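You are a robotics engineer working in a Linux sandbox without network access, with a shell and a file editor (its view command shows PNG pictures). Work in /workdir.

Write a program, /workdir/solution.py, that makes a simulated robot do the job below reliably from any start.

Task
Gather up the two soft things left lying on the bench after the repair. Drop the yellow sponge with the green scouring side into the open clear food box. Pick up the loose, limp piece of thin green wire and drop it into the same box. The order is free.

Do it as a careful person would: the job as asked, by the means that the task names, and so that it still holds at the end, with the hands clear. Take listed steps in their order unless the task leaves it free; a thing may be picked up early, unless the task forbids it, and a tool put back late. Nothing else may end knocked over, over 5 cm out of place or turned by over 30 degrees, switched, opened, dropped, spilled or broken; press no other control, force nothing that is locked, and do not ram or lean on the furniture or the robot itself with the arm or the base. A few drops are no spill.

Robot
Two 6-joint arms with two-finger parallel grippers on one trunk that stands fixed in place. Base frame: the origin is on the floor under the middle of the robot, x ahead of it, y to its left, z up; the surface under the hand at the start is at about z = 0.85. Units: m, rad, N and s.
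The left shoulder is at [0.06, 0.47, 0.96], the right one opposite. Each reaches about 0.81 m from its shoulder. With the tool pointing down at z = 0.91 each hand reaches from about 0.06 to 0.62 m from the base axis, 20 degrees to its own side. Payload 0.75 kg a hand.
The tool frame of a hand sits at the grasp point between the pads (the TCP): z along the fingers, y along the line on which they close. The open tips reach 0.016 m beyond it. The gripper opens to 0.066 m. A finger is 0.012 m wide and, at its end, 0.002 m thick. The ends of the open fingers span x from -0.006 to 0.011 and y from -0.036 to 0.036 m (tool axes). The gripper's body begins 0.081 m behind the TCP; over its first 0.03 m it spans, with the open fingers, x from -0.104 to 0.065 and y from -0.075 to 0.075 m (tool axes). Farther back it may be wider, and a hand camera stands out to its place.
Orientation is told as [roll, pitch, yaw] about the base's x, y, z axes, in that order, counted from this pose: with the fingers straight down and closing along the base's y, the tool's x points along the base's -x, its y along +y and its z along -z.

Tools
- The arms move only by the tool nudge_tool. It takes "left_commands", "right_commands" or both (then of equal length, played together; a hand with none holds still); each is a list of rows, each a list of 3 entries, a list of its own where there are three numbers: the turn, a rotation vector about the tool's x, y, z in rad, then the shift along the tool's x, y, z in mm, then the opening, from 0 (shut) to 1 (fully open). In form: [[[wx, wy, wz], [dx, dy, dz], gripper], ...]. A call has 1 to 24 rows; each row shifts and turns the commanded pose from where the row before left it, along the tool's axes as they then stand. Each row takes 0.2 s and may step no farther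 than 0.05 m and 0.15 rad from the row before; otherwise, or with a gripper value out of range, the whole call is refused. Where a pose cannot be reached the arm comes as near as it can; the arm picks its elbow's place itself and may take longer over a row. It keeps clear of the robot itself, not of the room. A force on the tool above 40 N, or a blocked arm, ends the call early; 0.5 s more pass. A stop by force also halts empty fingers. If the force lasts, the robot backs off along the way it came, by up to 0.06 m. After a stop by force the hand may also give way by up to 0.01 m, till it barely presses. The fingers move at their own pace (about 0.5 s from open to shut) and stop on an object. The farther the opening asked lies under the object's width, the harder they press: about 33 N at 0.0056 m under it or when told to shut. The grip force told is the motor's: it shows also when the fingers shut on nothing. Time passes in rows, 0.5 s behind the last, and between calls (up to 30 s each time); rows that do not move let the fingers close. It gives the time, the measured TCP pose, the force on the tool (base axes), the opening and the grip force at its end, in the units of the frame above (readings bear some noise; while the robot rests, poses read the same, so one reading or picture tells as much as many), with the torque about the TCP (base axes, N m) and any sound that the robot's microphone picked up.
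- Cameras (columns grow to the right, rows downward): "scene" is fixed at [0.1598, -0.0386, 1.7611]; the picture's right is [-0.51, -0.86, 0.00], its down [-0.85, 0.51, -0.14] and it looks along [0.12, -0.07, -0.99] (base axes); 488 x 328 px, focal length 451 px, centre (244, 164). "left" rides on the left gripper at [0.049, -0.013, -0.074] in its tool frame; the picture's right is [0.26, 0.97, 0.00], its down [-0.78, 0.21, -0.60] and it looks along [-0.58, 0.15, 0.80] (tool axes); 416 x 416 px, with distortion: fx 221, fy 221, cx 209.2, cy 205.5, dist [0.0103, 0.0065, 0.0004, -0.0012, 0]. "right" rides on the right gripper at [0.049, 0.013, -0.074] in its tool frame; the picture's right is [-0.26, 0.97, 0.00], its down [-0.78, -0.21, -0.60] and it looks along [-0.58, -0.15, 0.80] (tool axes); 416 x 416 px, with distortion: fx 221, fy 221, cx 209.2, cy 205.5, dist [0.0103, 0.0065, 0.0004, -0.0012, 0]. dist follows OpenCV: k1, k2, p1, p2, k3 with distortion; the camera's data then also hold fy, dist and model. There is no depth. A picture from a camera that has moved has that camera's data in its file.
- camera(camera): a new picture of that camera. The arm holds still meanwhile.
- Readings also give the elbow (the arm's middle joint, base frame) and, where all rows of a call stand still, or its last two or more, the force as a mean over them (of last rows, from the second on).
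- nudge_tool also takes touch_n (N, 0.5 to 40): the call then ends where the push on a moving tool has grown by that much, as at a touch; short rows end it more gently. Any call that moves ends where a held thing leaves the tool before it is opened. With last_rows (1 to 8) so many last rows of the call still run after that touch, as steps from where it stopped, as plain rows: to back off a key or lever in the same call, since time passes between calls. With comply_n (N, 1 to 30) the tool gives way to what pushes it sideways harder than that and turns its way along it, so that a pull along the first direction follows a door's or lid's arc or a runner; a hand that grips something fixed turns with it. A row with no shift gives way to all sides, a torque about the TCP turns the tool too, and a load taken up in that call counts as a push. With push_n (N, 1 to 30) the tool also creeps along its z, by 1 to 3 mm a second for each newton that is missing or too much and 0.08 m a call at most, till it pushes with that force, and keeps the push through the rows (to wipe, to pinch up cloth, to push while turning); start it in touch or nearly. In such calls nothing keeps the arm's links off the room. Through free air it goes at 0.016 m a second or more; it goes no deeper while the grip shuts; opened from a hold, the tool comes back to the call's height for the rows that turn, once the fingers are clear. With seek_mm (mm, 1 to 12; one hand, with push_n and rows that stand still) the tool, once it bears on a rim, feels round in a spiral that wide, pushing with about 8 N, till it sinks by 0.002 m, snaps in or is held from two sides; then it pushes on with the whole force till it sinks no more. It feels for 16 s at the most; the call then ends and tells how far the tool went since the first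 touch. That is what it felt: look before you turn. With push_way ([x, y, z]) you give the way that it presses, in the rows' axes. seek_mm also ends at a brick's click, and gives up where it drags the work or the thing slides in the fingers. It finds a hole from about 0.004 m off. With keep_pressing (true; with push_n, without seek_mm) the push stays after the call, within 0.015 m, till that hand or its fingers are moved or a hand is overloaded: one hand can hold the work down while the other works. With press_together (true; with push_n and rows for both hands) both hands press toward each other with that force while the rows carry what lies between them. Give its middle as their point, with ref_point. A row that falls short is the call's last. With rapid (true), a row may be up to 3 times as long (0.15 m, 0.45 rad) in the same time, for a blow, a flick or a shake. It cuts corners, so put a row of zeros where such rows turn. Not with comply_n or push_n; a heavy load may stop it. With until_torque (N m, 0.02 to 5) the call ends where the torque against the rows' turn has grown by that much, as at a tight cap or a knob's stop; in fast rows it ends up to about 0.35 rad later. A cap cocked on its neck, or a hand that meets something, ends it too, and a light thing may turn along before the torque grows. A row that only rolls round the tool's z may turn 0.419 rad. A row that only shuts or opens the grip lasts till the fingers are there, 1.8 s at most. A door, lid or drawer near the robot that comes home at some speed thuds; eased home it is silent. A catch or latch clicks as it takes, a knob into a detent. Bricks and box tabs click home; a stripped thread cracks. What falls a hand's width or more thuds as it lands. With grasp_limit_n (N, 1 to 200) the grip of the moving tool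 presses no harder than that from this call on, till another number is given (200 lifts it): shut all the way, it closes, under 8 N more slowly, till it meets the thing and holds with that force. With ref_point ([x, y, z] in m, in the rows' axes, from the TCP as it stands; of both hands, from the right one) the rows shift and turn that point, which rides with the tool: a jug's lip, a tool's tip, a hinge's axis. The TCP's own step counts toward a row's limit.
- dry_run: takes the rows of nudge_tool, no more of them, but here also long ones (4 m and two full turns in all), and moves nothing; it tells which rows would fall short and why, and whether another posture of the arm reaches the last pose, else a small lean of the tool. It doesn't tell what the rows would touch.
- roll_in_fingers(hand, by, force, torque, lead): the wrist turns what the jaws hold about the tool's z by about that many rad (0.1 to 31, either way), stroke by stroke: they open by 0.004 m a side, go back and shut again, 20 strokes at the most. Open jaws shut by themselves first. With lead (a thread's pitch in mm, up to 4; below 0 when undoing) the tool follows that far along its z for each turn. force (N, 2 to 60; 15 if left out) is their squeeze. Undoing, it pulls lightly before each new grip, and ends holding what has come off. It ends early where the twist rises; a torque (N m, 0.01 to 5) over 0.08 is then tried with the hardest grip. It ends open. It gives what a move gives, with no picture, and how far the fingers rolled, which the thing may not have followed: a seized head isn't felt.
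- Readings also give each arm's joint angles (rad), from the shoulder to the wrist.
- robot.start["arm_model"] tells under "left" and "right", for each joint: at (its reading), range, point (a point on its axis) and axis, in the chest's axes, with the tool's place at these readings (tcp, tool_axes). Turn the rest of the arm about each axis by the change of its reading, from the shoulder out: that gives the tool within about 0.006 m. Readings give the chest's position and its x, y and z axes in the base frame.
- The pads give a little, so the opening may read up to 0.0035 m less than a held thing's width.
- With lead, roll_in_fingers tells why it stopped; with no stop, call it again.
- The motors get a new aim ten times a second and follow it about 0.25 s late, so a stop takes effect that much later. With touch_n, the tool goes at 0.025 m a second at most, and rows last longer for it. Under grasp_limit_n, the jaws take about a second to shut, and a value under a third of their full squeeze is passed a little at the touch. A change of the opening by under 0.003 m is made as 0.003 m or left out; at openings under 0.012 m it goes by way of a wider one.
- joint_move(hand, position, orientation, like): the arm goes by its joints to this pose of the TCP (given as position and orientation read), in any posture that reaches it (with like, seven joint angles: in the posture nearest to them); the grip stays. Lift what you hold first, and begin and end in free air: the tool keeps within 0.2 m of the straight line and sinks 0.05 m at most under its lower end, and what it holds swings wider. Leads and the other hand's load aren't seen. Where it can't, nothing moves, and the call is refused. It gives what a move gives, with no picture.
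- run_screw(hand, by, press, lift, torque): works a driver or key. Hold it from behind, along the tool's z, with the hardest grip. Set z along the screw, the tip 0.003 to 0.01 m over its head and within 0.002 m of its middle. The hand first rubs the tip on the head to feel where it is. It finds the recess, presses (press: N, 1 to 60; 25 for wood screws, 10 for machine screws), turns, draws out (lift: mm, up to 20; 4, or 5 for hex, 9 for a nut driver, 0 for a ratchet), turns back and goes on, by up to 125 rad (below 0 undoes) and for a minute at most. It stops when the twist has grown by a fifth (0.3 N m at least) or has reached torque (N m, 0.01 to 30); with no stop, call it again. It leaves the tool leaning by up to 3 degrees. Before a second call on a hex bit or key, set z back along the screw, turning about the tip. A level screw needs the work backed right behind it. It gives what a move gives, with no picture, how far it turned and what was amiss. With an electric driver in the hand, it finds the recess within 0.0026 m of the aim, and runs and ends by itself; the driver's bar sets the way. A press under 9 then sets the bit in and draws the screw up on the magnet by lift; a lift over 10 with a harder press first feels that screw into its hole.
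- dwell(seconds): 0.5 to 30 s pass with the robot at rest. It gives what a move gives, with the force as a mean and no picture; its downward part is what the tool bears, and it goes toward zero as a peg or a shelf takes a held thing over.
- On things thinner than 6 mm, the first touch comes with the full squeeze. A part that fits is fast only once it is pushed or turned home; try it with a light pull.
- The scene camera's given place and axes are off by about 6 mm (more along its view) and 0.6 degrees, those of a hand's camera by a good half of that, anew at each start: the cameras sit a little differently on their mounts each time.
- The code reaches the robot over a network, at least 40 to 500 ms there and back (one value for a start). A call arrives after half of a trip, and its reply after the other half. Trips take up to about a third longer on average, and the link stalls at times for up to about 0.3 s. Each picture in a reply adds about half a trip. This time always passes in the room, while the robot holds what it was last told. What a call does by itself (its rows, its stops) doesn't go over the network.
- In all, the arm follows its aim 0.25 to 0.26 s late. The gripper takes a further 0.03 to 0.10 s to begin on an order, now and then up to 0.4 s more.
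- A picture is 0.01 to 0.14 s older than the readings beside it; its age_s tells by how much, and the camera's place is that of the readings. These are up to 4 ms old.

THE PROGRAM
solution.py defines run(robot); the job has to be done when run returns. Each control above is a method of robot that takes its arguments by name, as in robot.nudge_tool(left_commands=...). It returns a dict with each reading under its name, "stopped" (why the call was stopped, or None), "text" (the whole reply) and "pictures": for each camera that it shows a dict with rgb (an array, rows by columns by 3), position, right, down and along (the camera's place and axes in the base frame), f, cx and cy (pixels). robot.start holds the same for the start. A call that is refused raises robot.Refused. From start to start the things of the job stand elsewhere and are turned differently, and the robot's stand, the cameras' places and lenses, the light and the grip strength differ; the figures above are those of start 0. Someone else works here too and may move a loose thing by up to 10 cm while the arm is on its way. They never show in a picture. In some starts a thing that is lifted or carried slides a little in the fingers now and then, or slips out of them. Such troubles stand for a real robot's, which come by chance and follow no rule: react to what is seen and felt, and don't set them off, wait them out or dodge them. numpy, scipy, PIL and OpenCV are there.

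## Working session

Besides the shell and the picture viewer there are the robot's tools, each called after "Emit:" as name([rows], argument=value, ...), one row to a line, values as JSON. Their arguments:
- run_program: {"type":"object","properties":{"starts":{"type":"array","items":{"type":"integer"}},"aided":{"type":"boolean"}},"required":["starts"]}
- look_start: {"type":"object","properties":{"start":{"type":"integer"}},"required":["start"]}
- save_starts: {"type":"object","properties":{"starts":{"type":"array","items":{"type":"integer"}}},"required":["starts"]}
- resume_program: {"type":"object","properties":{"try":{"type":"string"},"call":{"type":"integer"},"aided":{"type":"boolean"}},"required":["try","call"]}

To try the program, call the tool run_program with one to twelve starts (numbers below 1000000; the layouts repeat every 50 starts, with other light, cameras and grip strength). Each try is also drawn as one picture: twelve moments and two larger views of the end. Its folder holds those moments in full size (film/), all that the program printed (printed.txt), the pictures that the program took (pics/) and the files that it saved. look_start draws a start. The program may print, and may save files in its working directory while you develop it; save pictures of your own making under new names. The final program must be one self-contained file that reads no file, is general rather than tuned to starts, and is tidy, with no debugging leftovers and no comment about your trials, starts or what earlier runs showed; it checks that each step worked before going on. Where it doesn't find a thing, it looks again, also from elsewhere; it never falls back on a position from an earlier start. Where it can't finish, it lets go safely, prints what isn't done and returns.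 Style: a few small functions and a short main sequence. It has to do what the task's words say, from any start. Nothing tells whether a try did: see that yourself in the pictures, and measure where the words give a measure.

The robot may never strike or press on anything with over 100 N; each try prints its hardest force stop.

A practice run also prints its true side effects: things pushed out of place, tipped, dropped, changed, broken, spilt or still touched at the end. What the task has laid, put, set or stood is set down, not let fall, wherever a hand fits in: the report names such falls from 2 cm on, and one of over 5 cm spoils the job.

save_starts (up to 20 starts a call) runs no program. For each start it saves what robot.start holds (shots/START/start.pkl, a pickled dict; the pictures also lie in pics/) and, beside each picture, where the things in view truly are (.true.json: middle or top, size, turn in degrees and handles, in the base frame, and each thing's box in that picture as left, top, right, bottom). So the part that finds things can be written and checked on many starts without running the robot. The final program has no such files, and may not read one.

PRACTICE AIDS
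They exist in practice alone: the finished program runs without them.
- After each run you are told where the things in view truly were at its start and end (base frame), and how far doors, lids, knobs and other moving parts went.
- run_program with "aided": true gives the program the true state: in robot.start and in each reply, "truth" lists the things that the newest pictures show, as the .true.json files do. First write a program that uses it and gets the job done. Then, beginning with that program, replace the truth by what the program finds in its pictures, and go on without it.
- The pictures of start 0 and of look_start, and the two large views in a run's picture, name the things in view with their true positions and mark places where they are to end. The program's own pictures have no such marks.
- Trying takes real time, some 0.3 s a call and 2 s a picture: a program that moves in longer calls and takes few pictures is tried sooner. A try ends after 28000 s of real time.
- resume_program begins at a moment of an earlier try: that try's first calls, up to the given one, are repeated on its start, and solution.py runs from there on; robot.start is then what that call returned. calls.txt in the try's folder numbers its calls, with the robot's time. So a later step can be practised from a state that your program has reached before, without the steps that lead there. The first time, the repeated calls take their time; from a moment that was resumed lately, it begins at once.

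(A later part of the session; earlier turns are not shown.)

View /workdir/view/a.png

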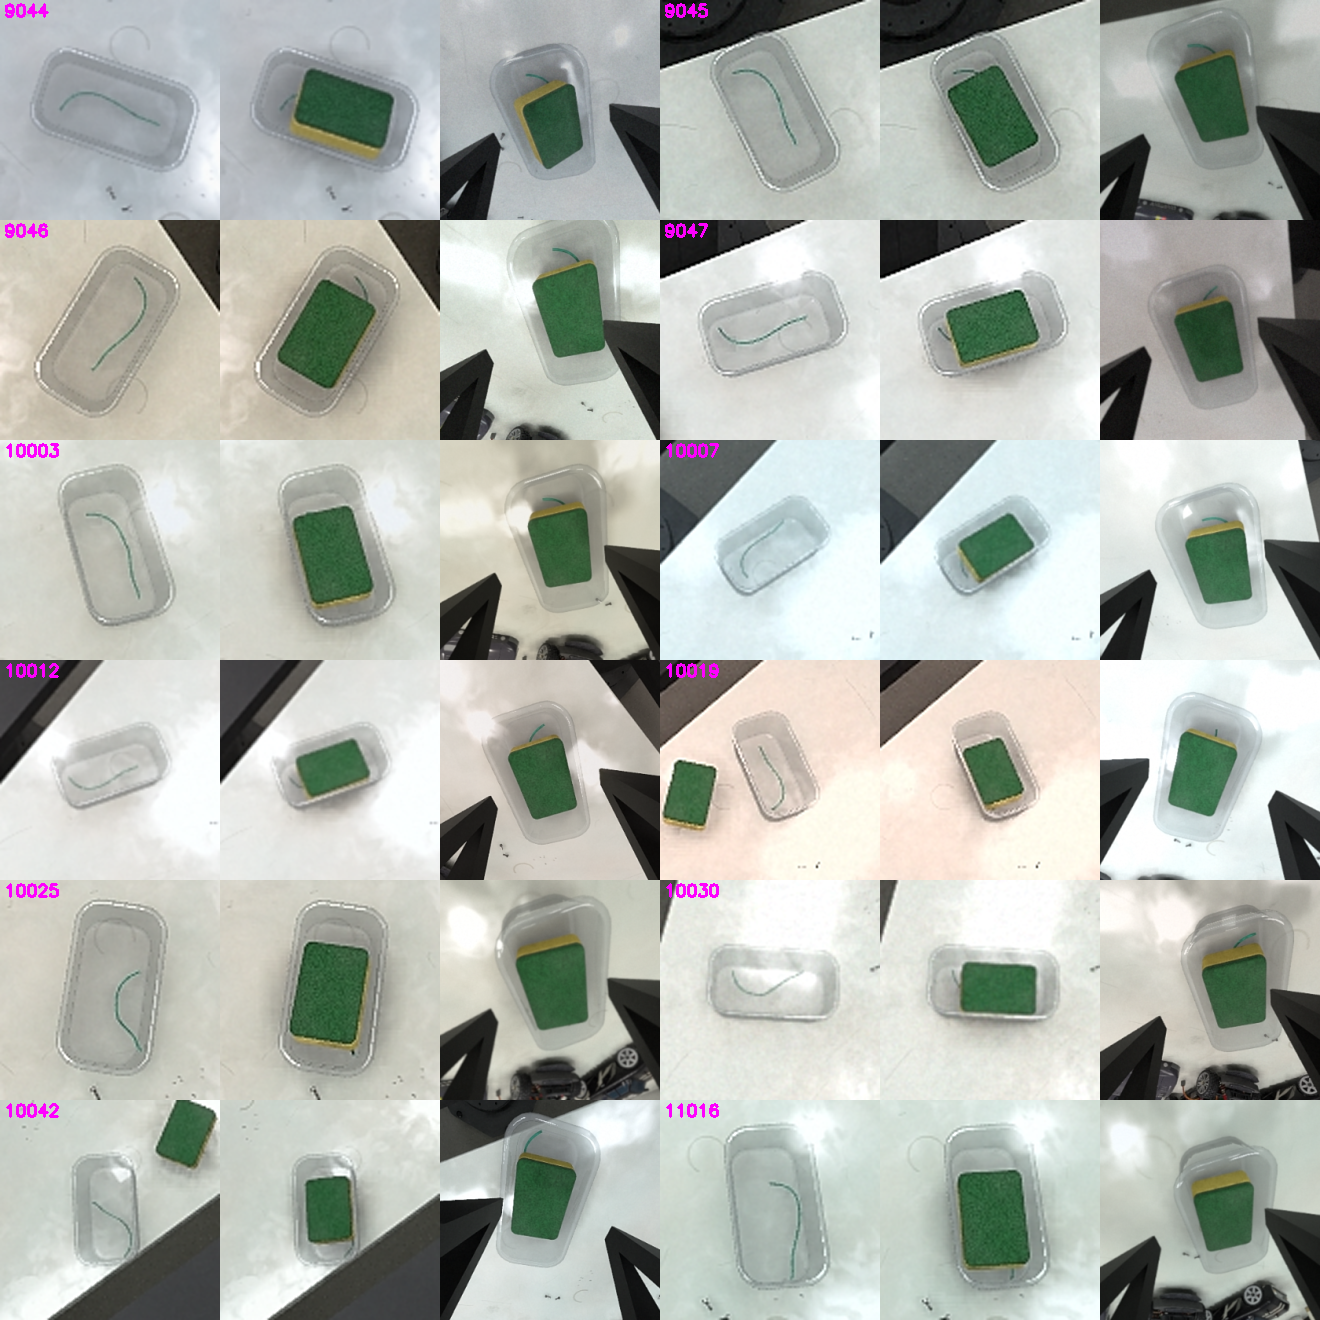

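```bash
cd /workdir; sed -n 1,520p solution.py
```

```text
"""Gathers the green wire and the sponge from the bench into the clear food box.

The scene camera tells roughly where things are; the camera of the working hand
guides the last centimetres. After each drop the box is inspected from above, and
whatever is not in it yet is looked for and fetched again.
"""
from collections import namedtuple
from contextlib import suppress

import cv2
import numpy as np
from scipy.optimize import least_squares
from scipy.signal import fftconvolve
from scipy.spatial.transform import Rotation

# top: middle of the upper face; tilt: how far the hand is really turned off its
# readings there; score: how well the outline matched.
Solid = namedtuple("Solid", "top yaw size tilt score")
# The openings that hold a thing and that let it go.
Grip = namedtuple("Grip", "shut release")

UP = np.array([0.0, 0.0, 1.0])
LEVEL = Rotation.identity()
DOWN = Rotation.from_euler("y", np.pi)

# The bench and the things on it
BENCH = 0.85
WORK_AREA = np.array([[0.18, -0.64], [0.72, 0.36]])
BOX_SIZE = np.array([0.162, 0.090, 0.060])
BOX_CORNER, BOX_TAPER, BOX_FLANGE = 0.026, 0.009, 0.010
SPONGE_SIZES = np.array([[0.094, 0.064, 0.032], [0.094, 0.032, 0.064], [0.064, 0.032, 0.094]])
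SPONGE_CORNER = 0.0085
WIRE_LENGTH = 0.115
CLEAR, FAINT = 0.47, 0.22               # scores of the box's outline

# The gripper
OPEN = 0.066
FINGER_TIP = np.array([0.002, 0.0, 0.016])
TIP_CORNERS = np.array([[0.008, -0.033, 0.016], [0.008, 0.033, 0.016]])
WIRE_GRIP, FLAT_GRIP, SIDE_GRIP = Grip(0, 0.016), Grip(0.042, OPEN), Grip(0.016, 0.044)
LEAST_GRIP = 0.55                       # below this force the fingers are empty
GENTLE_SQUEEZE, FULL_SQUEEZE = 7, 200   # a hard squeeze makes the wire stick to the pads
BOX_BERTH = 0.015                       # nothing is gripped nearer to the box, which would be pushed
RELEASE_HEIGHT = 0.019                  # room for the sponge to sink out of the open fingers

# The arms
HAND_LENGTH = 0.2                       # wrist to TCP
ARM_LENGTH = 0.578                      # shoulder to wrist, with the elbow still a little bent
PICK_RANGE = 0.64
CANT = 0.105                            # of the hand as it straddles the sponge
MOST_LEAN, MOST_SLOPE = 0.62, 0.3       # of the hand, and of the sponge, over the box
TRAVEL_HEIGHT = BENCH + 0.145
SAG = 0.03                              # a carried load may hang this much lower than it is told to
SEARCH_SPOTS = np.array([[0.35, 0.45], [0.35, 0.35], [0.45, 0.2], [0.35, 0.2], [0.26, 0.2]])

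ATTEMPTS, PATIENCE = 24, 8              # in all; at one thing before turning to the other


# ---------------------------------------------------------------- geometry

def norm(vectors):
    return np.linalg.norm(vectors, axis=-1)


def wrap(angle, period=2 * np.pi):
    return (angle + period / 2) % period - period / 2


def turn(yaw):
    return Rotation.from_rotvec(yaw * UP)


def local(solid, points):
    """Points in the solid's own axes, counted from the middle of its top."""
    return turn(-solid.yaw).apply(points - solid.top)


def outside(points, size, corner):
    """Signed distance of points from a centred, rounded rectangle."""
    beyond = np.abs(points[..., :2]) - size[:2] / 2 + corner
    return norm(np.maximum(beyond, 0)) + np.minimum(beyond.max(-1), 0) - corner


def outline(size, corner, spacing=0.004):
    """Points along a centred, rounded rectangle, and their outward normals."""
    angles = np.linspace(0, 2 * np.pi, 40, endpoint=False) + np.pi / 40
    normals = np.c_[np.cos(angles), np.sin(angles), 0 * angles]
    ring = np.sign(normals) * (size / 2 - corner) + corner * normals
    ring = np.vstack([ring, ring[:1]])
    way = np.r_[0, np.cumsum(norm(np.diff(ring, axis=0)))]
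    stops = np.arange(0, way[-1], spacing)
    points = np.array([np.interp(stops, way, column) for column in ring.T]).T
    normals = np.cross(np.roll(points, -1, 0) - np.roll(points, 1, 0), UP)
    return points, normals / norm(normals)[:, None]


def direction(points):
    """Yaw of the line that fits the points best."""
    axis = np.linalg.svd(points[:, :2] - points[:, :2].mean(0), full_matrices=False)[2][0]
    return np.arctan2(axis[1], axis[0])


def middle_of(points):
    return (points.min(0) + points.max(0)) / 2


def area_round(point, reach):
    return point[:2] + [[-reach], [reach]]


def lies_in(area, point):
    return np.all(point[:2] > area[0]) and np.all(point[:2] < area[1])


# ---------------------------------------------------------------- seeing

class View:
    """A picture, balanced so that the bench is white, with its camera's geometry.

    A hand camera's view has the TCP as its pivot: its true axes are turned about
    that point by a tilt that the readings do not show.
    """

    def __init__(self, picture, pivot=None):
        rgb = np.asarray(picture["rgb"], np.float32)
        grey = rgb.mean(-1)
        self.rgb = rgb / np.median(rgb[grey >= 0.7 * np.percentile(grey, 92)], axis=0).clip(1)
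        self.grey = self.rgb.mean(-1)
        self.origin = np.array(picture["position"], float)
        self.axes = np.array([picture["right"], picture["down"], picture["along"]], float)
        self.focal = picture["f"]
        self.matrix = np.array([[self.focal, 0, picture["cx"] - 0.5],
                                [0, picture.get("fy", self.focal), picture["cy"] - 0.5], [0, 0, 1]])
        self.distortion = np.array(picture.get("dist", np.zeros(5)), float)
        self.on_hand = pivot is not None
        self.pivot = pivot if self.on_hand else self.origin

    def eye(self, tilt):
        return self.pivot + tilt.apply(self.origin - self.pivot)

    def pixels(self, points, tilt=LEVEL):
        seen = (points.reshape(-1, 3) - self.eye(tilt)) @ tilt.apply(self.axes).T
        flat = (seen[:, :2] / seen[:, 2:].clip(1e-6)).clip(-3, 3)
        square = (flat ** 2).sum(1, keepdims=True)
        k1, k2, p1, p2, k3 = self.distortion
        flat = (flat * (1 + k1 * square + k2 * square ** 2 + k3 * square ** 3
                        + 2 * flat @ [[p2], [p1]]) + square * [p2, p1])
        return (flat @ self.matrix[:2, :2] + self.matrix[:2, 2]).reshape(*points.shape[:-1], 2)

    def rays(self, pixels):
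        flat = cv2.undistortPoints(np.array(pixels, float).reshape(-1, 1, 2), self.matrix, self.distortion)
        return np.c_[flat[:, 0], np.ones(len(flat))] @ self.axes

    def on_plane(self, pixels, height, tilt=LEVEL):
        rays, eye = tilt.apply(self.rays(pixels)), self.eye(tilt)
        return eye + rays * (height - eye[2]) / np.minimum(rays[:, 2:], -1e-3)

    def sample(self, image, points, tilt=LEVEL):
        """The image's values at a 2-D array of points; 0 outside the picture."""
        return cv2.remap(image, self.pixels(points, tilt).astype(np.float32), None, cv2.INTER_LINEAR)

    def pixel_size(self, point):
        return norm(point - self.origin) / self.focal


def square(width):
    return np.ones((int(width), int(width)), np.uint8)


def fit_solid(view, pixels, guess, corner, taper=0.0, inset=0.0, height_slack=0.012):
    """Fits an upright solid, narrower by `taper` at its foot, to pixels `inset` within its silhouette.

    Returns it and each pixel's error, in pixels.
    """
    rays, pixel = view.rays(pixels), view.pixel_size(guess.top)
    depths = np.linspace(0, 1, 9)[:, None, None]
    slack = np.array([height_slack, 0.05, 0.05] if view.on_hand else [0.003, 1e-4, 1e-4])

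    def solid_at(x):
        return guess._replace(top=x[:3], yaw=x[5], tilt=Rotation.from_rotvec([x[3], x[4], 0]))

    def misfit(solid):
        eye = local(solid, view.eye(solid.tilt))
        ways = (turn(-solid.yaw) * solid.tilt).apply(rays)
        cuts = eye - ways * (depths * solid.size[2] + eye[2]) / ways[:, 2:]
        return (outside(cuts, solid.size, corner) + taper * depths[..., 0]).min(0) / pixel + inset

    def residuals(x):
        errors = misfit(solid_at(x))
        damped = errors / (1 + errors ** 2) ** 0.3
        return np.r_[damped * np.sqrt(80 / len(errors)), (x[2:5] - [BENCH + guess.size[2], 0, 0]) / slack]

    start = np.r_[guess.top, guess.tilt.as_rotvec()[:2], guess.yaw]
    solid = solid_at(least_squares(residuals, start, x_scale=[1, 1, 1, 10, 10, 10], max_nfev=30).x)
    return solid, np.abs(misfit(solid))


def sponge_mask(view):
    """Broad patches of the sponge's green or yellow."""
    red, green, blue = cv2.split(cv2.GaussianBlur(view.rgb, (0, 0), 0.7))
    coloured = (green - np.minimum(red, blue) > 0.13 * (green + 0.2)) & (green > 0.72 * red) & (green > blue)
    closed = cv2.morphologyEx(coloured.astype(np.uint8), cv2.MORPH_CLOSE, square(3))
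    return cv2.morphologyEx(closed, cv2.MORPH_OPEN, square(11 if view.on_hand else 5))


def find_sponge(view):
    """The sponge, on whichever face it lies, or None."""
    mask = sponge_mask(view)
    black = ((view.grey < 0.33) & (cv2.dilate(mask, square(5)) == 0)).astype(np.uint8)
    hidden = cv2.dilate(black, square(9), borderValue=1)
    found = []
    for contour in cv2.findContours(mask, cv2.RETR_EXTERNAL, cv2.CHAIN_APPROX_NONE)[0]:
        pixels = contour[:, 0]
        patch = view.on_plane(pixels, BENCH + SPONGE_SIZES[0, 2])
        middle, sides, angle = cv2.minAreaRect(patch[:, :2].astype(np.float32))
        edge = pixels[hidden[pixels[:, 1], pixels[:, 0]] == 0]
        inner = view.rgb[cv2.erode(cv2.drawContours(0 * mask, [contour], 0, 1, cv2.FILLED), square(3)) > 0]
        green = inner[:, 1] > 1.15 * inner[:, 0]
        plain = green.mean() > 0.05 or inner[~green, 1].std() < 0.2 * inner[~green, 1].mean()
        if not (lies_in(WORK_AREA, np.array(middle)) and min(sides) > 0.024 and 0.05 < max(sides) < 0.25
                and plain and len(edge) > 0.35 * len(pixels)):
            continue
        edge = edge[::1 + len(edge) // 150]
        for size, trust in zip(SPONGE_SIZES, (1, 0.85, 0.7)):
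            for yaw in np.radians(angle) + np.array([0, np.pi / 2]):
                guess = Solid(np.r_[middle, BENCH + size[2]], yaw, size, LEVEL, 0)
                sponge, errors = fit_solid(view, edge, guess, SPONGE_CORNER, inset=0.6)
                oddness = np.hypot((sponge.top[2] - guess.top[2]) / 0.06, sponge.tilt.magnitude() / 0.4)
                match = np.exp(-errors ** 2 / 4).mean() / (1 + oddness ** 2)
                found.append(sponge._replace(score=trust * match * (1 if green.any() else 0.8)))
    best = max(found, key=lambda sponge: sponge.score, default=None)
    return best if best and best.score > 0.4 else None


def without_glints(view):
    opened = cv2.morphologyEx(view.grey, cv2.MORPH_OPEN, square(3))
    return cv2.GaussianBlur(opened, (0, 0), 0.9 if view.on_hand else 0.6)


def box_guesses(view, area, count=6, cell=0.003):
    """Likely places of the box: where all quarters of its rim are darker inside than outside."""
    half = 33
    xs, ys = (np.arange(low - half * cell, high + half * cell, cell) for low, high in area.T)
    grid = np.stack(np.meshgrid(xs, ys, [BENCH + BOX_SIZE[2]], indexing="ij"), -1)[:, :, 0]
    grey = view.sample(without_glints(view), grid)
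    slope = np.array(np.gradient(cv2.GaussianBlur(grey, (0, 0), 0.8)))
    bright = cv2.erode((grey > 0.55).astype(np.uint8), square(7))
    slope -= [cv2.GaussianBlur(bright * part, (0, 0), 3) for part in slope]
    slope *= bright / (np.hypot(*slope) + 0.015)
    points, normals = outline(BOX_SIZE, BOX_CORNER, cell)
    quarters = 2 * (points[:, 0] > 0) + (points[:, 1] > 0)
    yaws, scores = np.arange(0, np.pi, np.pi / 36), []
    for yaw in yaws:
        stencils = np.zeros((4, 2, 2 * half + 1, 2 * half + 1), np.float32)
        rows, columns = (half - np.round(turn(yaw).apply(points)[:, :2] / cell).astype(int)).T
        stencils[quarters, :, rows, columns] = turn(yaw).apply(normals)[:, :2]
        scores.append(np.sqrt(fftconvolve(slope[None], stencils, "valid", axes=(2, 3)).sum(1).clip(0)).sum(0))
    best, yaws = np.max(scores, 0), yaws[np.argmax(scores, 0)]
    peaks = np.argwhere(best == cv2.dilate(best, square(7)))
    peaks = sorted(map(tuple, peaks), key=lambda peak: -best[peak])[:count]
    return [Solid(grid[half:, half:][peak], yaws[peak], BOX_SIZE, LEVEL, 0) for peak in peaks]


def box_silhouette(view, box):
    """The box's silhouette as points in the plane of its rim, and their outward normals."""
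    rim, normals = outline(BOX_SIZE, BOX_CORNER)
    eye = local(box, view.eye(box.tilt))
    foot = rim - BOX_TAPER * normals - BOX_SIZE[2] * UP
    foot = eye + (foot - eye) * eye[2] / (eye[2] + BOX_SIZE[2])
    points = np.where(((foot - rim) * normals).sum(1, keepdims=True) > 0, foot, rim)
    return turn(box.yaw).apply(points) + box.top, turn(box.yaw).apply(normals)


def shows_whole(view, box, margin=5):
    pixels = view.pixels(box_silhouette(view, box)[0], box.tilt)
    return np.all((pixels > margin) & (pixels < np.array(view.grey.shape[::-1]) - margin))


def refine_box(view, box):
    """Draws the box's silhouette onto the steps in brightness near it, and scores the match.

    The clear plastic darkens the white bench and lightens the dark floor beyond its edge.
    """
    smooth = without_glints(view)
    clean = sponge_mask(view) == 0
    polarity = sum(sign * cv2.erode((clean & ground).astype(np.float32), square(5), borderValue=0)
                   for sign, ground in ((1, smooth > 0.5), (-1, (smooth > 0.2) & (smooth < 0.6))))

    def steps_at(offsets):
        points, normals = box_silhouette(view, box)
        across = points[:, None] + offsets[:, None] * normals[:, None]
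        reach = np.maximum(1.5 * view.pixel_size(points), 0.0015)[:, None, None] * normals[:, None]
        far_in, inner, outer, far_out = (view.sample(smooth, across + k * reach, box.tilt) for k in (-3, -1, 1, 3))
        sign = view.sample(polarity, across, box.tilt)
        shading = (sign * (far_out - outer)).clip(0) + (sign * (inner - far_in)).clip(0)
        return across, sign * (outer - inner) - shading / 2

    for span in (0.012, 0.008, 0.005, 0.003, 0.003):
        offsets = np.arange(-span, span, 0.0005)
        across, steps = steps_at(offsets)
        steps = (np.roll(steps, 1, 0) + steps + np.roll(steps, -1, 0)) / 3 * (steps != 0)
        edge = across[np.arange(len(across)), np.argmax(steps * np.exp(-(offsets / span) ** 2), axis=1)]
        edge = edge[steps.max(1) > 0.015]
        if len(edge) < 15:
            return box._replace(score=0)
        box = fit_solid(view, view.pixels(edge, box.tilt), box, BOX_CORNER, BOX_TAPER, height_slack=0.002)[0]
    return box._replace(score=np.clip(steps_at(np.zeros(1))[1] / 0.05, -1, 1).mean())


def find_box(view, area=WORK_AREA, least_score=CLEAR):
    box = max((refine_box(view, guess) for guess in box_guesses(view, area)), key=lambda box: box.score)
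    return box if box.score > least_score else None


def wire_mask(view):
    """The wire's blue-green, as a hand camera shows it."""
    red, green, blue = cv2.split(view.rgb)
    return ((green - red > 0.03 + 0.2 * green) & (blue - red > 0.015 + 0.1 * green)).astype(np.uint8)


def lifted_wire_mask(view):
    """The wire where it looks thicker than it would down on the bench."""
    return cv2.morphologyEx(wire_mask(view), cv2.MORPH_OPEN, square(3))


def wire_strands(view):
    """Pixels of each thin green line on a bright ground, the most telling first."""
    scale = 3 if view.on_hand else 1
    rgb = cv2.GaussianBlur(view.rgb, (0, 0), 0.7) if view.on_hand else view.rgb
    ground = cv2.morphologyEx(rgb, cv2.MORPH_CLOSE, square(5 * scale))
    ridge = 1 - rgb[..., 0] / ground[..., 0].clip(0.01)
    tint = cv2.GaussianBlur(rgb[..., 1] - rgb[..., 0], (0, 0), 0.7)
    tint -= cv2.blur(cv2.morphologyEx(cv2.blur(tint, (3, 3)), cv2.MORPH_OPEN, square(15)), (5, 5)).clip(-0.05)
    line = (ridge > 0.12) & (tint > 0.013 * scale) & (ground.min(-1) > 0.45)
    line &= cv2.dilate(sponge_mask(view), square(5)) == 0
    clutter = (view.rgb.max(-1) < (0.42 if view.on_hand else 0.55)) | (rgb[..., 0] - rgb[..., 1] > 0.15)
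    count, labels = cv2.connectedComponents(cv2.dilate(line.astype(np.uint8), square(7)))
    strands = []
    for label in np.flatnonzero(np.bincount(labels[line], minlength=count) >= 10):
        strand, border = line & (labels == label), ~line & (labels == label)
        if clutter[border].mean() < 0.12 and np.median(tint[strand]) > 0.02 * scale:
            strands.append(strand)
    strands.sort(key=lambda strand: -(ridge * (tint - 0.02 * scale))[strand].sum())
    return [np.argwhere(strand)[:, ::-1] for strand in strands]


def find_wire(view, area=WORK_AREA):
    """Points along the wire on the bench, or None."""
    for pixels in wire_strands(view):
        points = view.on_plane(pixels, BENCH)
        span = norm(np.ptp(points, axis=0))
        if lies_in(area, middle_of(points)) and 0.35 * WIRE_LENGTH < span < 1.6 * WIRE_LENGTH:
            return points[np.unique(np.round(points / 0.002), axis=0, return_index=True)[1]]
    return None


def sponge_corners(sponge):
    corners = np.mgrid[-0.5:1, -0.5:1, -1:1].reshape(3, -1).T * sponge.size
    return turn(sponge.yaw).apply(corners) + sponge.top


def beyond_rim(box, points):
    return outside(local(box, points), BOX_SIZE, BOX_CORNER)


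def on_floor(view, box, pixels):
    return view.on_plane(pixels, box.top[2] - BOX_SIZE[2] + 0.004, box.tilt)


def beyond_walls(view, box, pixels, depth=0.0):
    """How far the pixels lie outside the box at this depth; its floor may also show through a wall."""
    level = view.on_plane(pixels, box.top[2] - depth, box.tilt)
    return np.minimum(beyond_rim(box, level), beyond_rim(box, on_floor(view, box, pixels)))


def sponge_outlines(view, box):
    patches = cv2.findContours(sponge_mask(view), cv2.RETR_EXTERNAL, cv2.CHAIN_APPROX_NONE)[0]
    return [pixels for pixels in patches if norm(np.ptp(on_floor(view, box, pixels), axis=0)) > 0.08]


def sponge_is_in(view, box):
    return any(beyond_walls(view, box, pixels).max() < 0 for pixels in sponge_outlines(view, box))


def wire_is_in(view, box):
    return any(beyond_walls(view, box, pixels).max() < 0 for pixels in wire_strands(view)
               if np.median(beyond_rim(box, on_floor(view, box, pixels))) < -0.011)


def snagged_end(view, box):
    """The end of the box, 1 or -1, at which the sponge has caught on the rim instead of sinking in; else 0."""
    for pixels in sponge_outlines(view, box):
        in_mouth = view.on_plane(pixels, box.top[2], box.tilt)
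        proud = beyond_walls(view, box, pixels, BOX_SIZE[2] - SPONGE_SIZES[0, 2]) > 0
        if proud.any() and beyond_rim(box, middle_of(in_mouth)) < 0:
            return np.sign(local(box, in_mouth[proud].mean(0))[0])
    return 0


def finger_corner(view, corner, other):
    """The pixel of the open fingertip's corner that should be at `corner`, or None if it is unclear."""
    corner, other = view.pixels(np.array([corner, other]))
    column, row = np.round(corner).astype(int) - 34
    inward = (other - corner) / norm(other - corner)
    window = cv2.resize(view.rgb[row:row + 68, column:column + 68], None, fx=4, fy=4)
    dark = window.mean(-1) < (np.percentile(window, 3) + np.percentile(window, 80)) / 2
    labels = cv2.connectedComponents((dark & (window[..., 1] - window[..., 0] < 0.06)).astype(np.uint8))[1]
    outer = 0 if inward[0] > 0 else -1
    finger = labels == 1 + np.argmax(np.bincount(labels[:, outer], minlength=2)[1:])
    if finger.mean() < 0.03 or finger[0].any() or finger[:, -1 - outer].any():
        return None
    pixels = (np.argwhere(finger)[:, ::-1] + 0.5) / 4 - 0.5 + [column, row]
    return pixels[np.argmax(pixels @ (inward - [0, 1.2]))]


def eye_from_corners(view, corners, pixels):
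    """Where the camera has to be to show the two corners at these pixels."""
    across = [np.eye(3) - np.outer(ray, ray) / (ray @ ray) for ray in view.rays(pixels)]
    eye = np.linalg.solve(sum(across), sum(a @ corner for a, corner in zip(across, corners)))
    fits = norm(across[0] @ (eye - corners[0])) < 0.001 and norm(eye - view.origin) < 0.018
    return eye if fits else view.origin


# ---------------------------------------------------------------- moving

class Setback(Exception):
    """A step did not work; the attempt has to be made anew."""


def rotation_of(pose):
    return Rotation.from_euler("zxy", pose[3:]) * DOWN


def rotation_of_camera(picture):
    return Rotation.from_matrix(np.transpose([picture["right"], picture["down"], picture["along"]]))


def pitch_of(pose):
    """How far the tool leans about the line on which the fingers close."""
    return Rotation.from_euler("zxy", pose[3:]).as_euler("xyz")[1]


def tcp_of(pose):
    return pose[:3] + rotation_of(pose).apply(HAND_LENGTH * UP)


class Arm:
    """One arm. A pose is the wrist's position, the tool's yaw, and its lean about x and y."""

    def __init__(self, robot, side):
        self.robot, self.side = robot, side
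        self.outward = 1 if side == "left" else -1
        self.shoulder = np.array([0.06, 0.47 * self.outward, 0.96])
        self.read(robot.start)
        self.aim, self.opening = self.pose, OPEN
        self.partner = self.pick_pose = self.pick_grip = None
        picture = robot.start["pictures"][side]
        self.camera_offset = self.rotation.inv().apply(picture["position"] - self.position)
        self.camera_rotation = self.rotation.inv() * rotation_of_camera(picture)
        self.corner_pixels = [], []
        self.view_of(picture)

    def read(self, reply):
        self.position = np.array(reply[self.side + "_position"])
        self.rotation = Rotation.from_euler("xyz", reply[self.side + "_orientation"]) * DOWN
        self.pose = self.pose_of(self.position, self.rotation)
        self.joints = reply[self.side + "_joint angles"]
        self.gap, self.grip = reply[self.side + "_finger_gap"], reply[self.side + "_grasp_force"]

    def pose_of(self, position, rotation):
        yaw, *lean = (rotation * DOWN.inv()).as_euler("zxy")
        yaw = wrap(yaw + 0.6 * self.outward) - 0.6 * self.outward
        return np.r_[position - rotation.apply(HAND_LENGTH * UP), yaw, lean]

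    def place(self, offset, tilt=LEVEL):
        """Where points given in the tool's axes are."""
        return self.position + (tilt * self.rotation).apply(offset)

    def distance(self, points):
        return norm((points - self.shoulder)[..., :2])

    def bearing(self, point):
        return np.arctan2(*(point - self.shoulder)[1::-1])

    def holds(self):
        return self.grip > LEAST_GRIP and self.opening < OPEN

    def reach(self, point, heading, offset=(0, 0, 0), tilt=LEVEL, near=None, roll_cost=3, roll=0, pitch=0):
        """The pose nearest to this roll and pitch that brings `offset` (tool axes) to `point`, and its cost.

        The fingers close across `heading`, with the yaw nearest to `near` or to the arm's bearing.
        """
        near = self.bearing(point) if near is None else near
        rolls, pitches = np.radians(np.mgrid[-50:51, -50:51].reshape(2, -1))
        yaws = np.full_like(rolls, near + wrap(heading - near, np.pi))
        rotations = Rotation.from_euler("xyz", np.c_[rolls, pitches, yaws]) * DOWN
        positions, rotations = point - rotations.apply(offset), tilt.inv() * rotations
        lack = norm(positions - rotations.apply(HAND_LENGTH * UP) - self.shoulder) - ARM_LENGTH
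        costs = (pitches - pitch) ** 2 + roll_cost * (rolls - roll) ** 2 + 1000 * lack.clip(0)
        best = np.argmin(costs)
        return self.pose_of(positions[best], rotations[best]), costs[best]

    def over(self, box):
        """The most upright pose for a drop into the box, and its cost."""
        return self.reach(box.top + 0.06 * UP, box.yaw, FINGER_TIP)

    def drops_well(self, box):
        """Whether this arm is upright enough over the box, or the other one is not much better."""
        return self.over(box)[1] <= max(MOST_LEAN ** 2, 2 * self.partner.over(box)[1])

    def rows_to(self, aim, step, rest):
        """Even rows from the commanded pose to `aim`, with `rest` still ones after them."""
        change = aim - self.aim
        swing = norm(change[4:])
        count = 1 + int(max((norm(change[:3]) + HAND_LENGTH * swing) / step, (abs(change[3]) + swing) / 0.14))
        poses = [self.aim + change * min(1, k / count) for k in range(count + rest + 1)]
        return [[(rotation_of(a).inv() * rotation_of(b)).as_rotvec().tolist(),
                 (1000 * rotation_of(a).inv().apply(tcp_of(b) - tcp_of(a))).tolist(), self.opening / OPEN]
                for a, b in zip(poses, poses[1:])]
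```

```bash
cd /workdir; sed -n 521,1036p solution.py
```

```text
    def play(self, rows, **options):
        """Returns why the rows ended early, or None."""
        for first in range(0, len(rows), 24):
            reply = self.robot.nudge_tool(**{self.side + "_commands": rows[first:first + 24]}, **options)
            self.read(reply)
            if reply["stopped"] or "out of reach" in reply["text"]:
                self.aim = self.pose
                return reply["stopped"] or f"the {self.side} arm fell short"
        return None

    def go(self, aim, step=0.03, rest=0, **options):
        """Moves the commanded pose to `aim`. A soft load may be reported lost while it is still held."""
        for _ in range(8):
            trouble = self.play(self.rows_to(aim, step, rest), **options)
            if trouble is None:
                self.aim = aim
                return
            if not ("left the tool" in trouble and self.holds()):
                break
        raise Setback(trouble)

    def close_in(self, point, offset, tilt=LEVEL, within=0.001):
        """Brings `offset` (tool axes) down to `point`.

        Shoulder and elbow stick when they reverse, so they only sink; the wrist steers.
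        """
        for _ in range(8):
            x, y, z = point - self.place(offset, tilt)
            if np.hypot(x, y) < within and z > -0.002:
                return
            sink = min(0.75 * z, -0.002) if z <= -0.002 else 0
            self.go(self.aim + [0, 0, sink, 0, y / HAND_LENGTH, -x / HAND_LENGTH], 0.012)

    def set_opening(self, opening, rest=0, **options):
        self.opening = opening
        self.play(self.rows_to(self.aim, 1, rest), **options)

    def rise(self, height=TRAVEL_HEIGHT):
        """Goes straight up to that height, leaning over where the arm gets too short."""
        if tcp_of(self.aim)[2] < height - 0.005:
            pose = self.aim + np.r_[(height - tcp_of(self.aim)[2]) * UP, 0, 0, 0]
            if norm(pose[:3] - self.shoulder) > ARM_LENGTH:
                pose = self.reach(tcp_of(pose), self.aim[3], near=self.aim[3], roll_cost=1)[0]
            self.go(pose, 0.02)

    def note_pick(self, grip):
        self.pick_pose, self.pick_grip = self.pose, grip

    def return_to_pick(self):
        """Goes back down to just above where the last load was picked up."""
        if norm((self.pose - self.pick_pose)[:2]) > 0.04:
            self.rise(TRAVEL_HEIGHT + SAG)
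            self.go(self.reach(np.r_[tcp_of(self.pick_pose)[:2], TRAVEL_HEIGHT + SAG], self.pick_pose[3],
                               near=self.pick_pose[3])[0])
        self.go(self.pick_pose + np.r_[RELEASE_HEIGHT * UP, 0, 0, 0], 0.015)

    def work_on_bench(self, *openings):
        """Feels for the bench, and sets these openings with the fingertips resting on it."""
        self.go(self.aim, rest=8, push_n=3, grasp_limit_n=FULL_SQUEEZE)
        for opening in openings:
            self.set_opening(opening, rest=5, push_n=3)
        self.aim = np.r_[self.pose[:3] - 0.008 * UP, self.aim[3:]]

    def park(self):
        """Goes out of the scene camera's way; the move by joints sets the commanded pose exactly."""
        position, orientation = [0.24, 0.56 * self.outward, BENCH + 0.25], [0, 0, -0.3 * self.outward]
        if norm(self.position - position) > 0.05:
            self.rise()
            self.opening = OPEN
            self.go(self.pose_of(position, turn(orientation[2]) * DOWN), 0.04)
            self.read(self.robot.joint_move(hand=self.side, position=position, orientation=orientation,
                                            like=self.joints))

    def view_of(self, picture):
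        """A picture of the hand camera, corrected by the open fingertips for how it sits on its mount."""
        self.rotation = rotation_of_camera(picture) * self.camera_rotation.inv()
        self.position = picture["position"] - self.rotation.apply(self.camera_offset)
        view, corners = View(picture, self.position), self.place(TIP_CORNERS)
        if self.gap > OPEN - 0.001 and self.position[2] > BENCH + 0.08:
            for seen, corner, other in zip(self.corner_pixels, corners, corners[::-1]):
                pixel = finger_corner(view, corner, other)
                seen += [] if pixel is None else [pixel]
                seen.sort(key=lambda pixel: pixel[1])
        if all(self.corner_pixels):
            view.origin = eye_from_corners(view, corners, [seen[len(seen) // 2] for seen in self.corner_pixels])
        return view

    def look(self):
        return self.view_of(self.robot.camera(camera=self.side)["pictures"][self.side])

    def look_at(self, point, heading, distance, lead=0.22):
        """Takes a view with the open hand over a point, which lies ahead by `lead` times the distance."""
        self.rise()
        self.opening = OPEN
        self.go(self.reach(point, heading, (-lead * distance, 0, distance), roll_cost=1)[0])
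        return self.look()


# ---------------------------------------------------------------- looking for things

def look_from_above(robot):
    return View(robot.camera(camera="scene")["pictures"]["scene"])


def search(name, find, arms):
    """Looks round the bench with the hands, from slightly different places each time."""
    for arm in arms:
        for x, y in SEARCH_SPOTS + np.random.uniform(-0.04, 0.04, 2):
            spot = np.array([x, y * arm.outward, BENCH])
            found = find(arm.look_at(spot, arm.bearing(spot), 0.19))
            if found is not None:
                arm.park()
                return found
        arm.park()
    raise Setback(f"the {name} is not to be seen")


def inspect(arm, rough):
    """Looks into the box; returns the view and the box as this hand sees it in this posture."""
    for distance, lead in ((0.115, 0.32), (0.115, 0.55), (0.14, 0.35), (0.095, 0.3)):
        view = arm.look_at(rough.top, rough.yaw, distance, lead)
        box = find_box(view, area_round(rough.top, 0.04))
        if box and shows_whole(view, box) and abs(wrap(box.yaw - rough.yaw, np.pi)) < 0.15:
            return view, box._replace(yaw=arm.pose[3] + wrap(box.yaw - arm.pose[3], np.pi))
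    raise Setback("the box is not where it was")


def arm_for(box, arms):
    return min(arms, key=lambda arm: arm.over(box)[1])


def locate_box(scene, arms):
    """The box as the scene shows it. A hand has to confirm a faint one, else the hands search."""
    box = find_box(scene, least_score=FAINT)
    if box and box.score < CLEAR:
        arm = arm_for(box, arms)
        try:
            inspect(arm, box)
        except Setback:
            box = None
        arm.park()
    return box or search("box", find_box, arms)


def at_tips(arm, mask_of, within=14):
    """For each fingertip, whether the mask shows within so many pixels of it."""
    view = arm.look()
    pixels = np.argwhere(mask_of(view))[:, None, ::-1]
    tips = [arm.place([FINGER_TIP + [x, y, 0] for x in (-0.006, 0, 0.006)]) for y in (-arm.gap / 2, arm.gap / 2)]
    return np.array([np.sum(norm(pixels - view.pixels(tip)).min(1) < within) > 10 for tip in tips])


def wire_clings(arm):
    """Whether the wire stays at a fingertip while the hand swings forward."""
    tips, aim = at_tips(arm, wire_mask), arm.aim
    if tips.any():
        arm.go(aim - [0, 0, 0, 0, 0, 0.35], 0.02)
        tips &= at_tips(arm, wire_mask)
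        arm.go(aim, 0.02)
    return tips.any()


def free_spot(scene, box, arms, cell=0.005):
    """A place on the bare bench that both arms reach well."""
    grid = np.mgrid[0.15:0.6:cell, -0.3:0.3:cell, BENCH:1:1][..., 0].transpose(1, 2, 0)
    bare = scene.sample(cv2.erode(scene.rgb.min(-1), square(3)), grid) > 0.5
    bare[3:] &= bare[:-3].copy()    # more room toward the bench's near edge
    bare &= beyond_rim(box, grid.reshape(-1, 3)).reshape(bare.shape) > 0.01
    room = cell * cv2.distanceTransform(bare.astype(np.uint8), cv2.DIST_L2, 5)
    costs = np.max([arm.distance(grid) for arm in arms], axis=0) + 15 * (0.075 - room).clip(0)
    return grid[np.unravel_index(np.argmin(costs), costs.shape)]


# ---------------------------------------------------------------- picking up

def examine_sponge(arm, sponge, box):
    """The sponge as the hand sees it from close above, or None unless it lies there, beside the box."""
    seen = find_sponge(arm.look_at(sponge.top, sponge.yaw, 0.13))
    there = seen is not None and norm((seen.top - sponge.top)[:2]) < 0.05
    return seen if there and beyond_rim(box, seen.top) > BOX_BERTH else None


def follow_sponge(view, sponge):
    """The sponge as this view shows it, if it shows it clearly, else as it was seen before."""
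    seen = find_sponge(view)
    if seen is None or seen.score < 0.75:
        return sponge
    if norm((seen.top - sponge.top)[:2]) > 0.02:
        raise Setback("the sponge has been moved")
    return seen


def straddle(arm, sponge, side, depth, pitch):
    """Brings the open fingertips down past the edges of the sponge, which is as wide as they are.

    The hand is slightly canted: the finger on `side` goes down first, by `depth`, and
    nudges the sponge along, so that the other one just clears its edge.
    """
    yaw = arm.pose[3] + wrap(sponge.yaw - arm.pose[3], np.pi)
    tip = FINGER_TIP + [0, side * OPEN / 2, 0]

    def beside(gap, height):
        top = (sponge.top[2] + BENCH + sponge.size[2]) / 2 + 0.008 * abs(arm.rotation.apply([1, 0, 0])[2])
        return np.r_[sponge.top[:2], top] + turn(yaw).apply([0, side * (OPEN / 2 + gap), height])

    def canted(height):
        return arm.reach(beside(0.003, height), yaw, tip, sponge.tilt, yaw, 30, -side * CANT, pitch)[0]

    arm.go(canted(0.05), 0.02)
    sponge = follow_sponge(arm.look(), sponge)
    for height in (0.035, 0.02):
        arm.go(arm.aim + canted(height) - arm.pose)
    sponge = follow_sponge(arm.look(), sponge)
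    for gap, height in ((0.003, -depth), (-0.003, -depth), (-0.004, -0.014)):
        arm.close_in(beside(gap, height), tip, sponge.tilt, 0.0015)
    return sponge


def edge_caught(arm, sponge):
    """Whether a finger is seen to dent or tip the flat-lying sponge; a far leaning hand cannot tell."""
    if sponge.size[1] < FLAT_GRIP.shut or norm(arm.pose[4:]) > 0.4:
        return False
    seen = find_sponge(arm.look())
    return seen is None or seen.score < 0.75 or (seen.tilt * sponge.tilt.inv()).magnitude() > 0.03


def pick_sponge(arm, sponge, box):
    """Grips the sponge across its width and lifts it; returns its corners in the tool's axes.

    If the hand will have to lean far over the box, it leans here too, so that the sponge lands flat.
    """
    away = np.copysign(1, arm.rotation.apply([0, 1, 0]) @ (sponge.top - box.top))
    pitch = np.clip(pitch_of(arm.over(box)[0]) + MOST_SLOPE, -MOST_SLOPE, 0) if arm.drops_well(box) else 0
    for side, depth in ((away, 0.0035), (-away, 0.001), (away, 0.006)):
        sponge = straddle(arm, sponge, side, depth, pitch)
        arm.note_pick(FLAT_GRIP)
        if not edge_caught(arm, sponge):
            break
    arm.close_in(arm.place((0, 0, 0.013)), (0, 0, 0), within=0.002)
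    held = (sponge.tilt * arm.rotation).inv().apply(sponge_corners(sponge) - arm.position)
    for grip in (FLAT_GRIP, SIDE_GRIP):
        if not arm.holds():
            arm.note_pick(grip)
            arm.set_opening(grip.shut, grasp_limit_n=FULL_SQUEEZE)
    arm.rise()
    if not arm.holds():
        raise Setback("the fingers missed the sponge")
    return held - [0, held[:, 1].mean(), 0]


def stretch_of(wire, index):
    """The middle and the direction of the stretch of wire round one of its points."""
    around = wire[norm(wire - wire[index]) < 0.01]
    return around.mean(0), direction(around)


def wire_grasp(wire, box):
    """The stretch to pinch: near the wire's middle, and clear of the box."""
    farthest = norm(wire[:, None] - wire).max(1)
    return stretch_of(wire, np.argmin(farthest + 2 * (0.035 - beyond_rim(box, wire)).clip(0)))


def examine_wire(arm, wire, box):
    """The wire as the hand sees it from close above, or None unless it lies there, beside the box."""
    point, heading = wire_grasp(wire, box)
    seen = find_wire(arm.look_at(point, heading, 0.14), area_round(point, 0.08))
    there = seen is not None and norm(seen - point).min() < 0.05
    return seen if there and beyond_rim(box, wire_grasp(seen, box)[0]) > BOX_BERTH else None


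def follow_wire(view, point):
    """The middle of the stretch of wire at the point; the point itself if a finger hides the wire there."""
    for pixels in wire_strands(view):
        piece = view.on_plane(pixels, BENCH)
        if norm(piece - point).min() < 0.015:
            return stretch_of(piece, np.argmin(norm(piece - point)))[0]
    if view.sample(view.grey, point[None, None]) > 0.4:
        raise Setback("the wire has been moved")
    return point


def pick_wire(arm, wire, box):
    """Pinches the wire and lifts it; returns its points in the tool's axes."""
    point, heading = wire_grasp(wire, box)
    shape = turn(-heading).apply(wire - point) * [1, 0.5, 0]    # its bend will partly roll downward
    arm.opening = WIRE_GRIP.release
    arm.go(arm.reach(point + 0.045 * UP, heading, FINGER_TIP, near=arm.pose[3])[0])
    for clearance in (0.014, 0.012):
        point = follow_wire(arm.look(), point)
        arm.close_in(point + clearance * UP, FINGER_TIP, within=0.002)
    arm.work_on_bench(0.005)
    arm.set_opening(WIRE_GRIP.shut, grasp_limit_n=GENTLE_SQUEEZE)
    held = FINGER_TIP + (arm.rotation.inv() * turn(heading)).apply(shape)
    arm.note_pick(WIRE_GRIP)
    arm.rise()
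    if not at_tips(arm, lifted_wire_mask, 40).any():
        raise Setback("the fingers missed the wire")
    return held


# ---------------------------------------------------------------- letting go

def hand_outline(opening):
    """Points on the fingers' flanks, the camera and the gripper's body, in the tool's axes."""
    back = np.linspace(0, 0.097, 25)
    flanks = [np.c_[x + widening * back, side * (opening / 2 + 0.003 + 0.4 * back), 0.016 - back]
              for side in (-1, 1) for x, widening in ((0.011, 0.2), (-0.006, -0.2))]
    body = [[x, y, -0.081] for x in (-0.104, 0, 0.065) for y in (-0.075, 0, 0.075)]
    return np.vstack(flanks + [body, [0.07, 0, -0.06]])


def depth_of(held, rotation):
    """How far the load or the fingers reach down below the load's middle."""
    return -rotation.apply(np.vstack([held, TIP_CORNERS]) - middle_of(held))[:, 2].min()


def carry(arm, held, point, heading, tilt=LEVEL):
    """Brings the load over a point, from above, with its length along `heading` and as level as it can be."""
    def above(height):
        return arm.reach(point + height * UP, heading + direction(held), middle_of(held), tilt, heading,
                         pitch=pitch_of(arm.pick_pose))[0]

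    height = max(0.07, 0.04 + depth_of(held, rotation_of(above(0.07))))
    arm.rise(TRAVEL_HEIGHT + SAG)
    arm.go(above(height + SAG), 0.02)
    arm.go(above(height), 0.02)
    if not arm.holds():
        raise Setback("the load has slipped out of the fingers")


def set_down(arm, held, spot, heading):
    """Lays the load on the bench."""
    carry(arm, held, spot + 0.06 * UP, arm.bearing(spot) + wrap(heading - arm.bearing(spot), np.pi))
    arm.close_in(spot + (depth_of(held, arm.rotation) + RELEASE_HEIGHT) * UP, middle_of(held), within=0.006)
    arm.set_opening(arm.pick_grip.release, rest=2)


def is_loaded(arm):
    """Whether the load is still there. The sponge can jam even between open fingers, so they feel for it."""
    if arm.pick_grip is WIRE_GRIP:
        return arm.holds() or wire_clings(arm)
    arm.set_opening(arm.pick_grip.shut)
    return arm.holds()


def drop_in(arm, held, box):
    """Lowers the load into the box as far as the opening hand fits, and lets it go."""
    opening, middle = arm.pick_grip.release, middle_of(held)
    hand = (turn(-box.yaw) * box.tilt * arm.rotation).apply(hand_outline(opening) - middle)
    over_rim = outside(hand, BOX_SIZE, BOX_CORNER) > -BOX_FLANGE
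    lowest = max(0.004 - hand[over_rim, 2].min(), 0.025 - BOX_SIZE[2])
    for _ in range(3):
        for height in (depth_of(held, box.tilt * arm.rotation) + 0.01, lowest):
            arm.close_in(box.top + height * UP, middle, box.tilt, 0.002)
        arm.set_opening(opening, rest=2)
        if arm.gap < opening - 0.0008:  # fingers that bear on the rim would lift the box
            arm.set_opening(arm.gap - 0.008)
        if arm.pick_grip is not FLAT_GRIP:
            return
        arm.go(arm.aim + np.r_[0.022 * UP, 0, 0, 0], 0.012)     # off a sponge that leans on one finger
        if not is_loaded(arm):
            return


def tuck_in(arm, box, end):
    """Strokes the sponge off that end of the rim, inward and down, with the shut fingertips."""
    arm.opening = 0
    for way, height in ((0.085, 0.06), (0.085, 0.035), (0.06, 0.015), (0.04, -0.01), (0.04, 0.08)):
        point = box.top + turn(box.yaw).apply([end * way, 0, height])
        arm.go(arm.aim + arm.reach(point, arm.bearing(point), FINGER_TIP, box.tilt)[0] - arm.pose, 0.012)


def empty_hand(arm):
    """Leaves the hand raised and empty; returns whether it was empty already.

    What is still held is put back. A wire that clings to a finger is stripped off
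    by shutting and opening on the bench.
    """
    for attempt in range(5):
        arm.rise()
        if arm.pick_pose is None or not is_loaded(arm):
            arm.pick_pose = None
            return attempt == 0
        arm.return_to_pick()
        if arm.holds():
            arm.set_opening(arm.pick_grip.release, rest=2)
        else:
            arm.work_on_bench(*arm.pick_grip)
    return False


# ---------------------------------------------------------------- the job

class Item:
    """A thing to fetch: the steps that are special to it, and how the work on it stands."""

    def __init__(self, name, find, middle, examine, pick, is_in):
        self.name, self.find, self.middle = name, find, middle
        self.examine, self.pick, self.is_in = examine, pick, is_in
        self.done, self.tries = False, 0
        self.mirages = []   # places where it was sighted, but not found on a closer look


def choose_arm(arms, place, scene, box):
    """The arm to pick up what lies at `place`. A thing is handed on only if that brings it nearer."""
    first, second = sorted(arms, key=lambda arm: 100 * max(arm.distance(place) - PICK_RANGE, 0)
                           + min(arm.over(box)[1], 2))
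    if first.drops_well(box) or second.distance(place) > second.distance(free_spot(scene, box, arms)) + 0.03:
        return first
    return second


def same_place(box, other):
    return norm((box.top - other.top)[:2]) < 0.008 and abs(wrap(box.yaw - other.yaw, np.pi)) < 0.1


def deliver(arm, held, scene, rough, box):
    """Drops the load in the box, following it if it is moved; returns where the scene shows the box.

    If only the other arm gets at the box, the load is laid down within its reach instead.
    """
    shown = refine_box(scene, rough)
    unmoved = shown.score < FAINT       # what the scene does not show is taken on trust
    rough = rough if unmoved else shown
    for _ in range(4):
        if not arm.drops_well(rough):
            spot = free_spot(scene, rough, [arm, arm.partner])
            set_down(arm, held, spot, arm.partner.bearing(spot))
            return None
        carry(arm, held, box.top, box.yaw, box.tilt)
        glimpse = refine_box(look_from_above(arm.robot), rough)
        if unmoved or (glimpse.score > FAINT and same_place(glimpse, rough)):
            drop_in(arm, held, box)
            return rough
        carry(arm, held, box.top + [0, 0.2 * arm.outward, 0], box.yaw, box.tilt)
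        seen = find_box(look_from_above(arm.robot), area_round(rough.top, 0.12), min(CLEAR, 0.8 * rough.score))
        if seen is None:
            break
        unmoved = same_place(seen, rough)
        shift, twist = np.r_[(seen.top - rough.top)[:2], 0], wrap(seen.yaw - rough.yaw, np.pi)
        box, rough = box._replace(top=box.top + shift, yaw=box.yaw + twist), seen
    raise Setback("the box is not where it was")


def astray(item, scene, box):
    """The thing, if the scene camera shows it outside the box, but not where it has misled twice."""
    thing = item.find(scene)
    if thing is None or beyond_rim(box, item.middle(thing)) < 0.005:
        return None
    return thing if sum(norm(place - item.middle(thing)) < 0.04 for place in item.mirages) < 2 else None


def recheck(item, arm, rough):
    """Whether the thing is in the box, once a sponge that has caught on the rim is tucked in."""
    view, box = inspect(arm, rough)
    end = snagged_end(view, box)
    if end:
        tuck_in(arm, box, end)
        view, box = inspect(arm, rough)
    return item.is_in(view, box)


def fetch(item, arms, scene, rough):
    """One attempt at a thing; it is done once it is seen in the box."""
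    thing = astray(item, scene, rough)
    if thing is None:
        arm = arm_for(rough, arms)
        item.done = recheck(item, arm, rough)
        if item.done:
            return
        arm.park()
        thing = search(item.name, item.find, arms)
        if beyond_rim(rough, item.middle(thing)) < -0.015:
            raise Setback(f"the {item.name} is in the box, but not well in")
    arm = choose_arm(arms, item.middle(thing), scene, rough)
    box = inspect(arm, rough)[1] if arm.drops_well(rough) else rough
    seen = item.examine(arm, thing, box)
    if seen is None:
        item.mirages.append(item.middle(thing))
        raise Setback(f"the {item.name} does not lie where it was sighted")
    item.done = False
    rough = deliver(arm, item.pick(arm, seen, box), scene, rough, box)
    item.done = empty_hand(arm) and rough is not None and item.is_in(*inspect(arm, rough))


def clear_away(arms):
    for arm in arms:
        with suppress(Setback, arm.robot.Refused):
            empty_hand(arm)
        for _ in range(3):
            with suppress(Setback, arm.robot.Refused):
                arm.park()


def run(robot):
    arms = right, left = Arm(robot, "right"), Arm(robot, "left")
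    right.partner, left.partner = left, right
    items = [Item("wire", find_wire, middle_of, examine_wire, pick_wire, wire_is_in),
             Item("sponge", find_sponge, lambda sponge: sponge.top, examine_sponge, pick_sponge, sponge_is_in)]
    for _ in range(ATTEMPTS):
        try:
            clear_away(arms)
            scene = look_from_above(robot)
            box = locate_box(scene, arms)
            left_out = [item for item in items if not item.done or astray(item, scene, box) is not None]
            if not left_out:
                break
            item = min(left_out, key=lambda item: item.tries // PATIENCE)
            item.tries += 1
            fetch(item, arms, scene, box)
        except (Setback, robot.Refused) as setback:
            print("Starting over:", setback)
    clear_away(arms)
    for item in items:
        if not item.done:
            print(f"Not done: the {item.name} was not seen in the box.")
```

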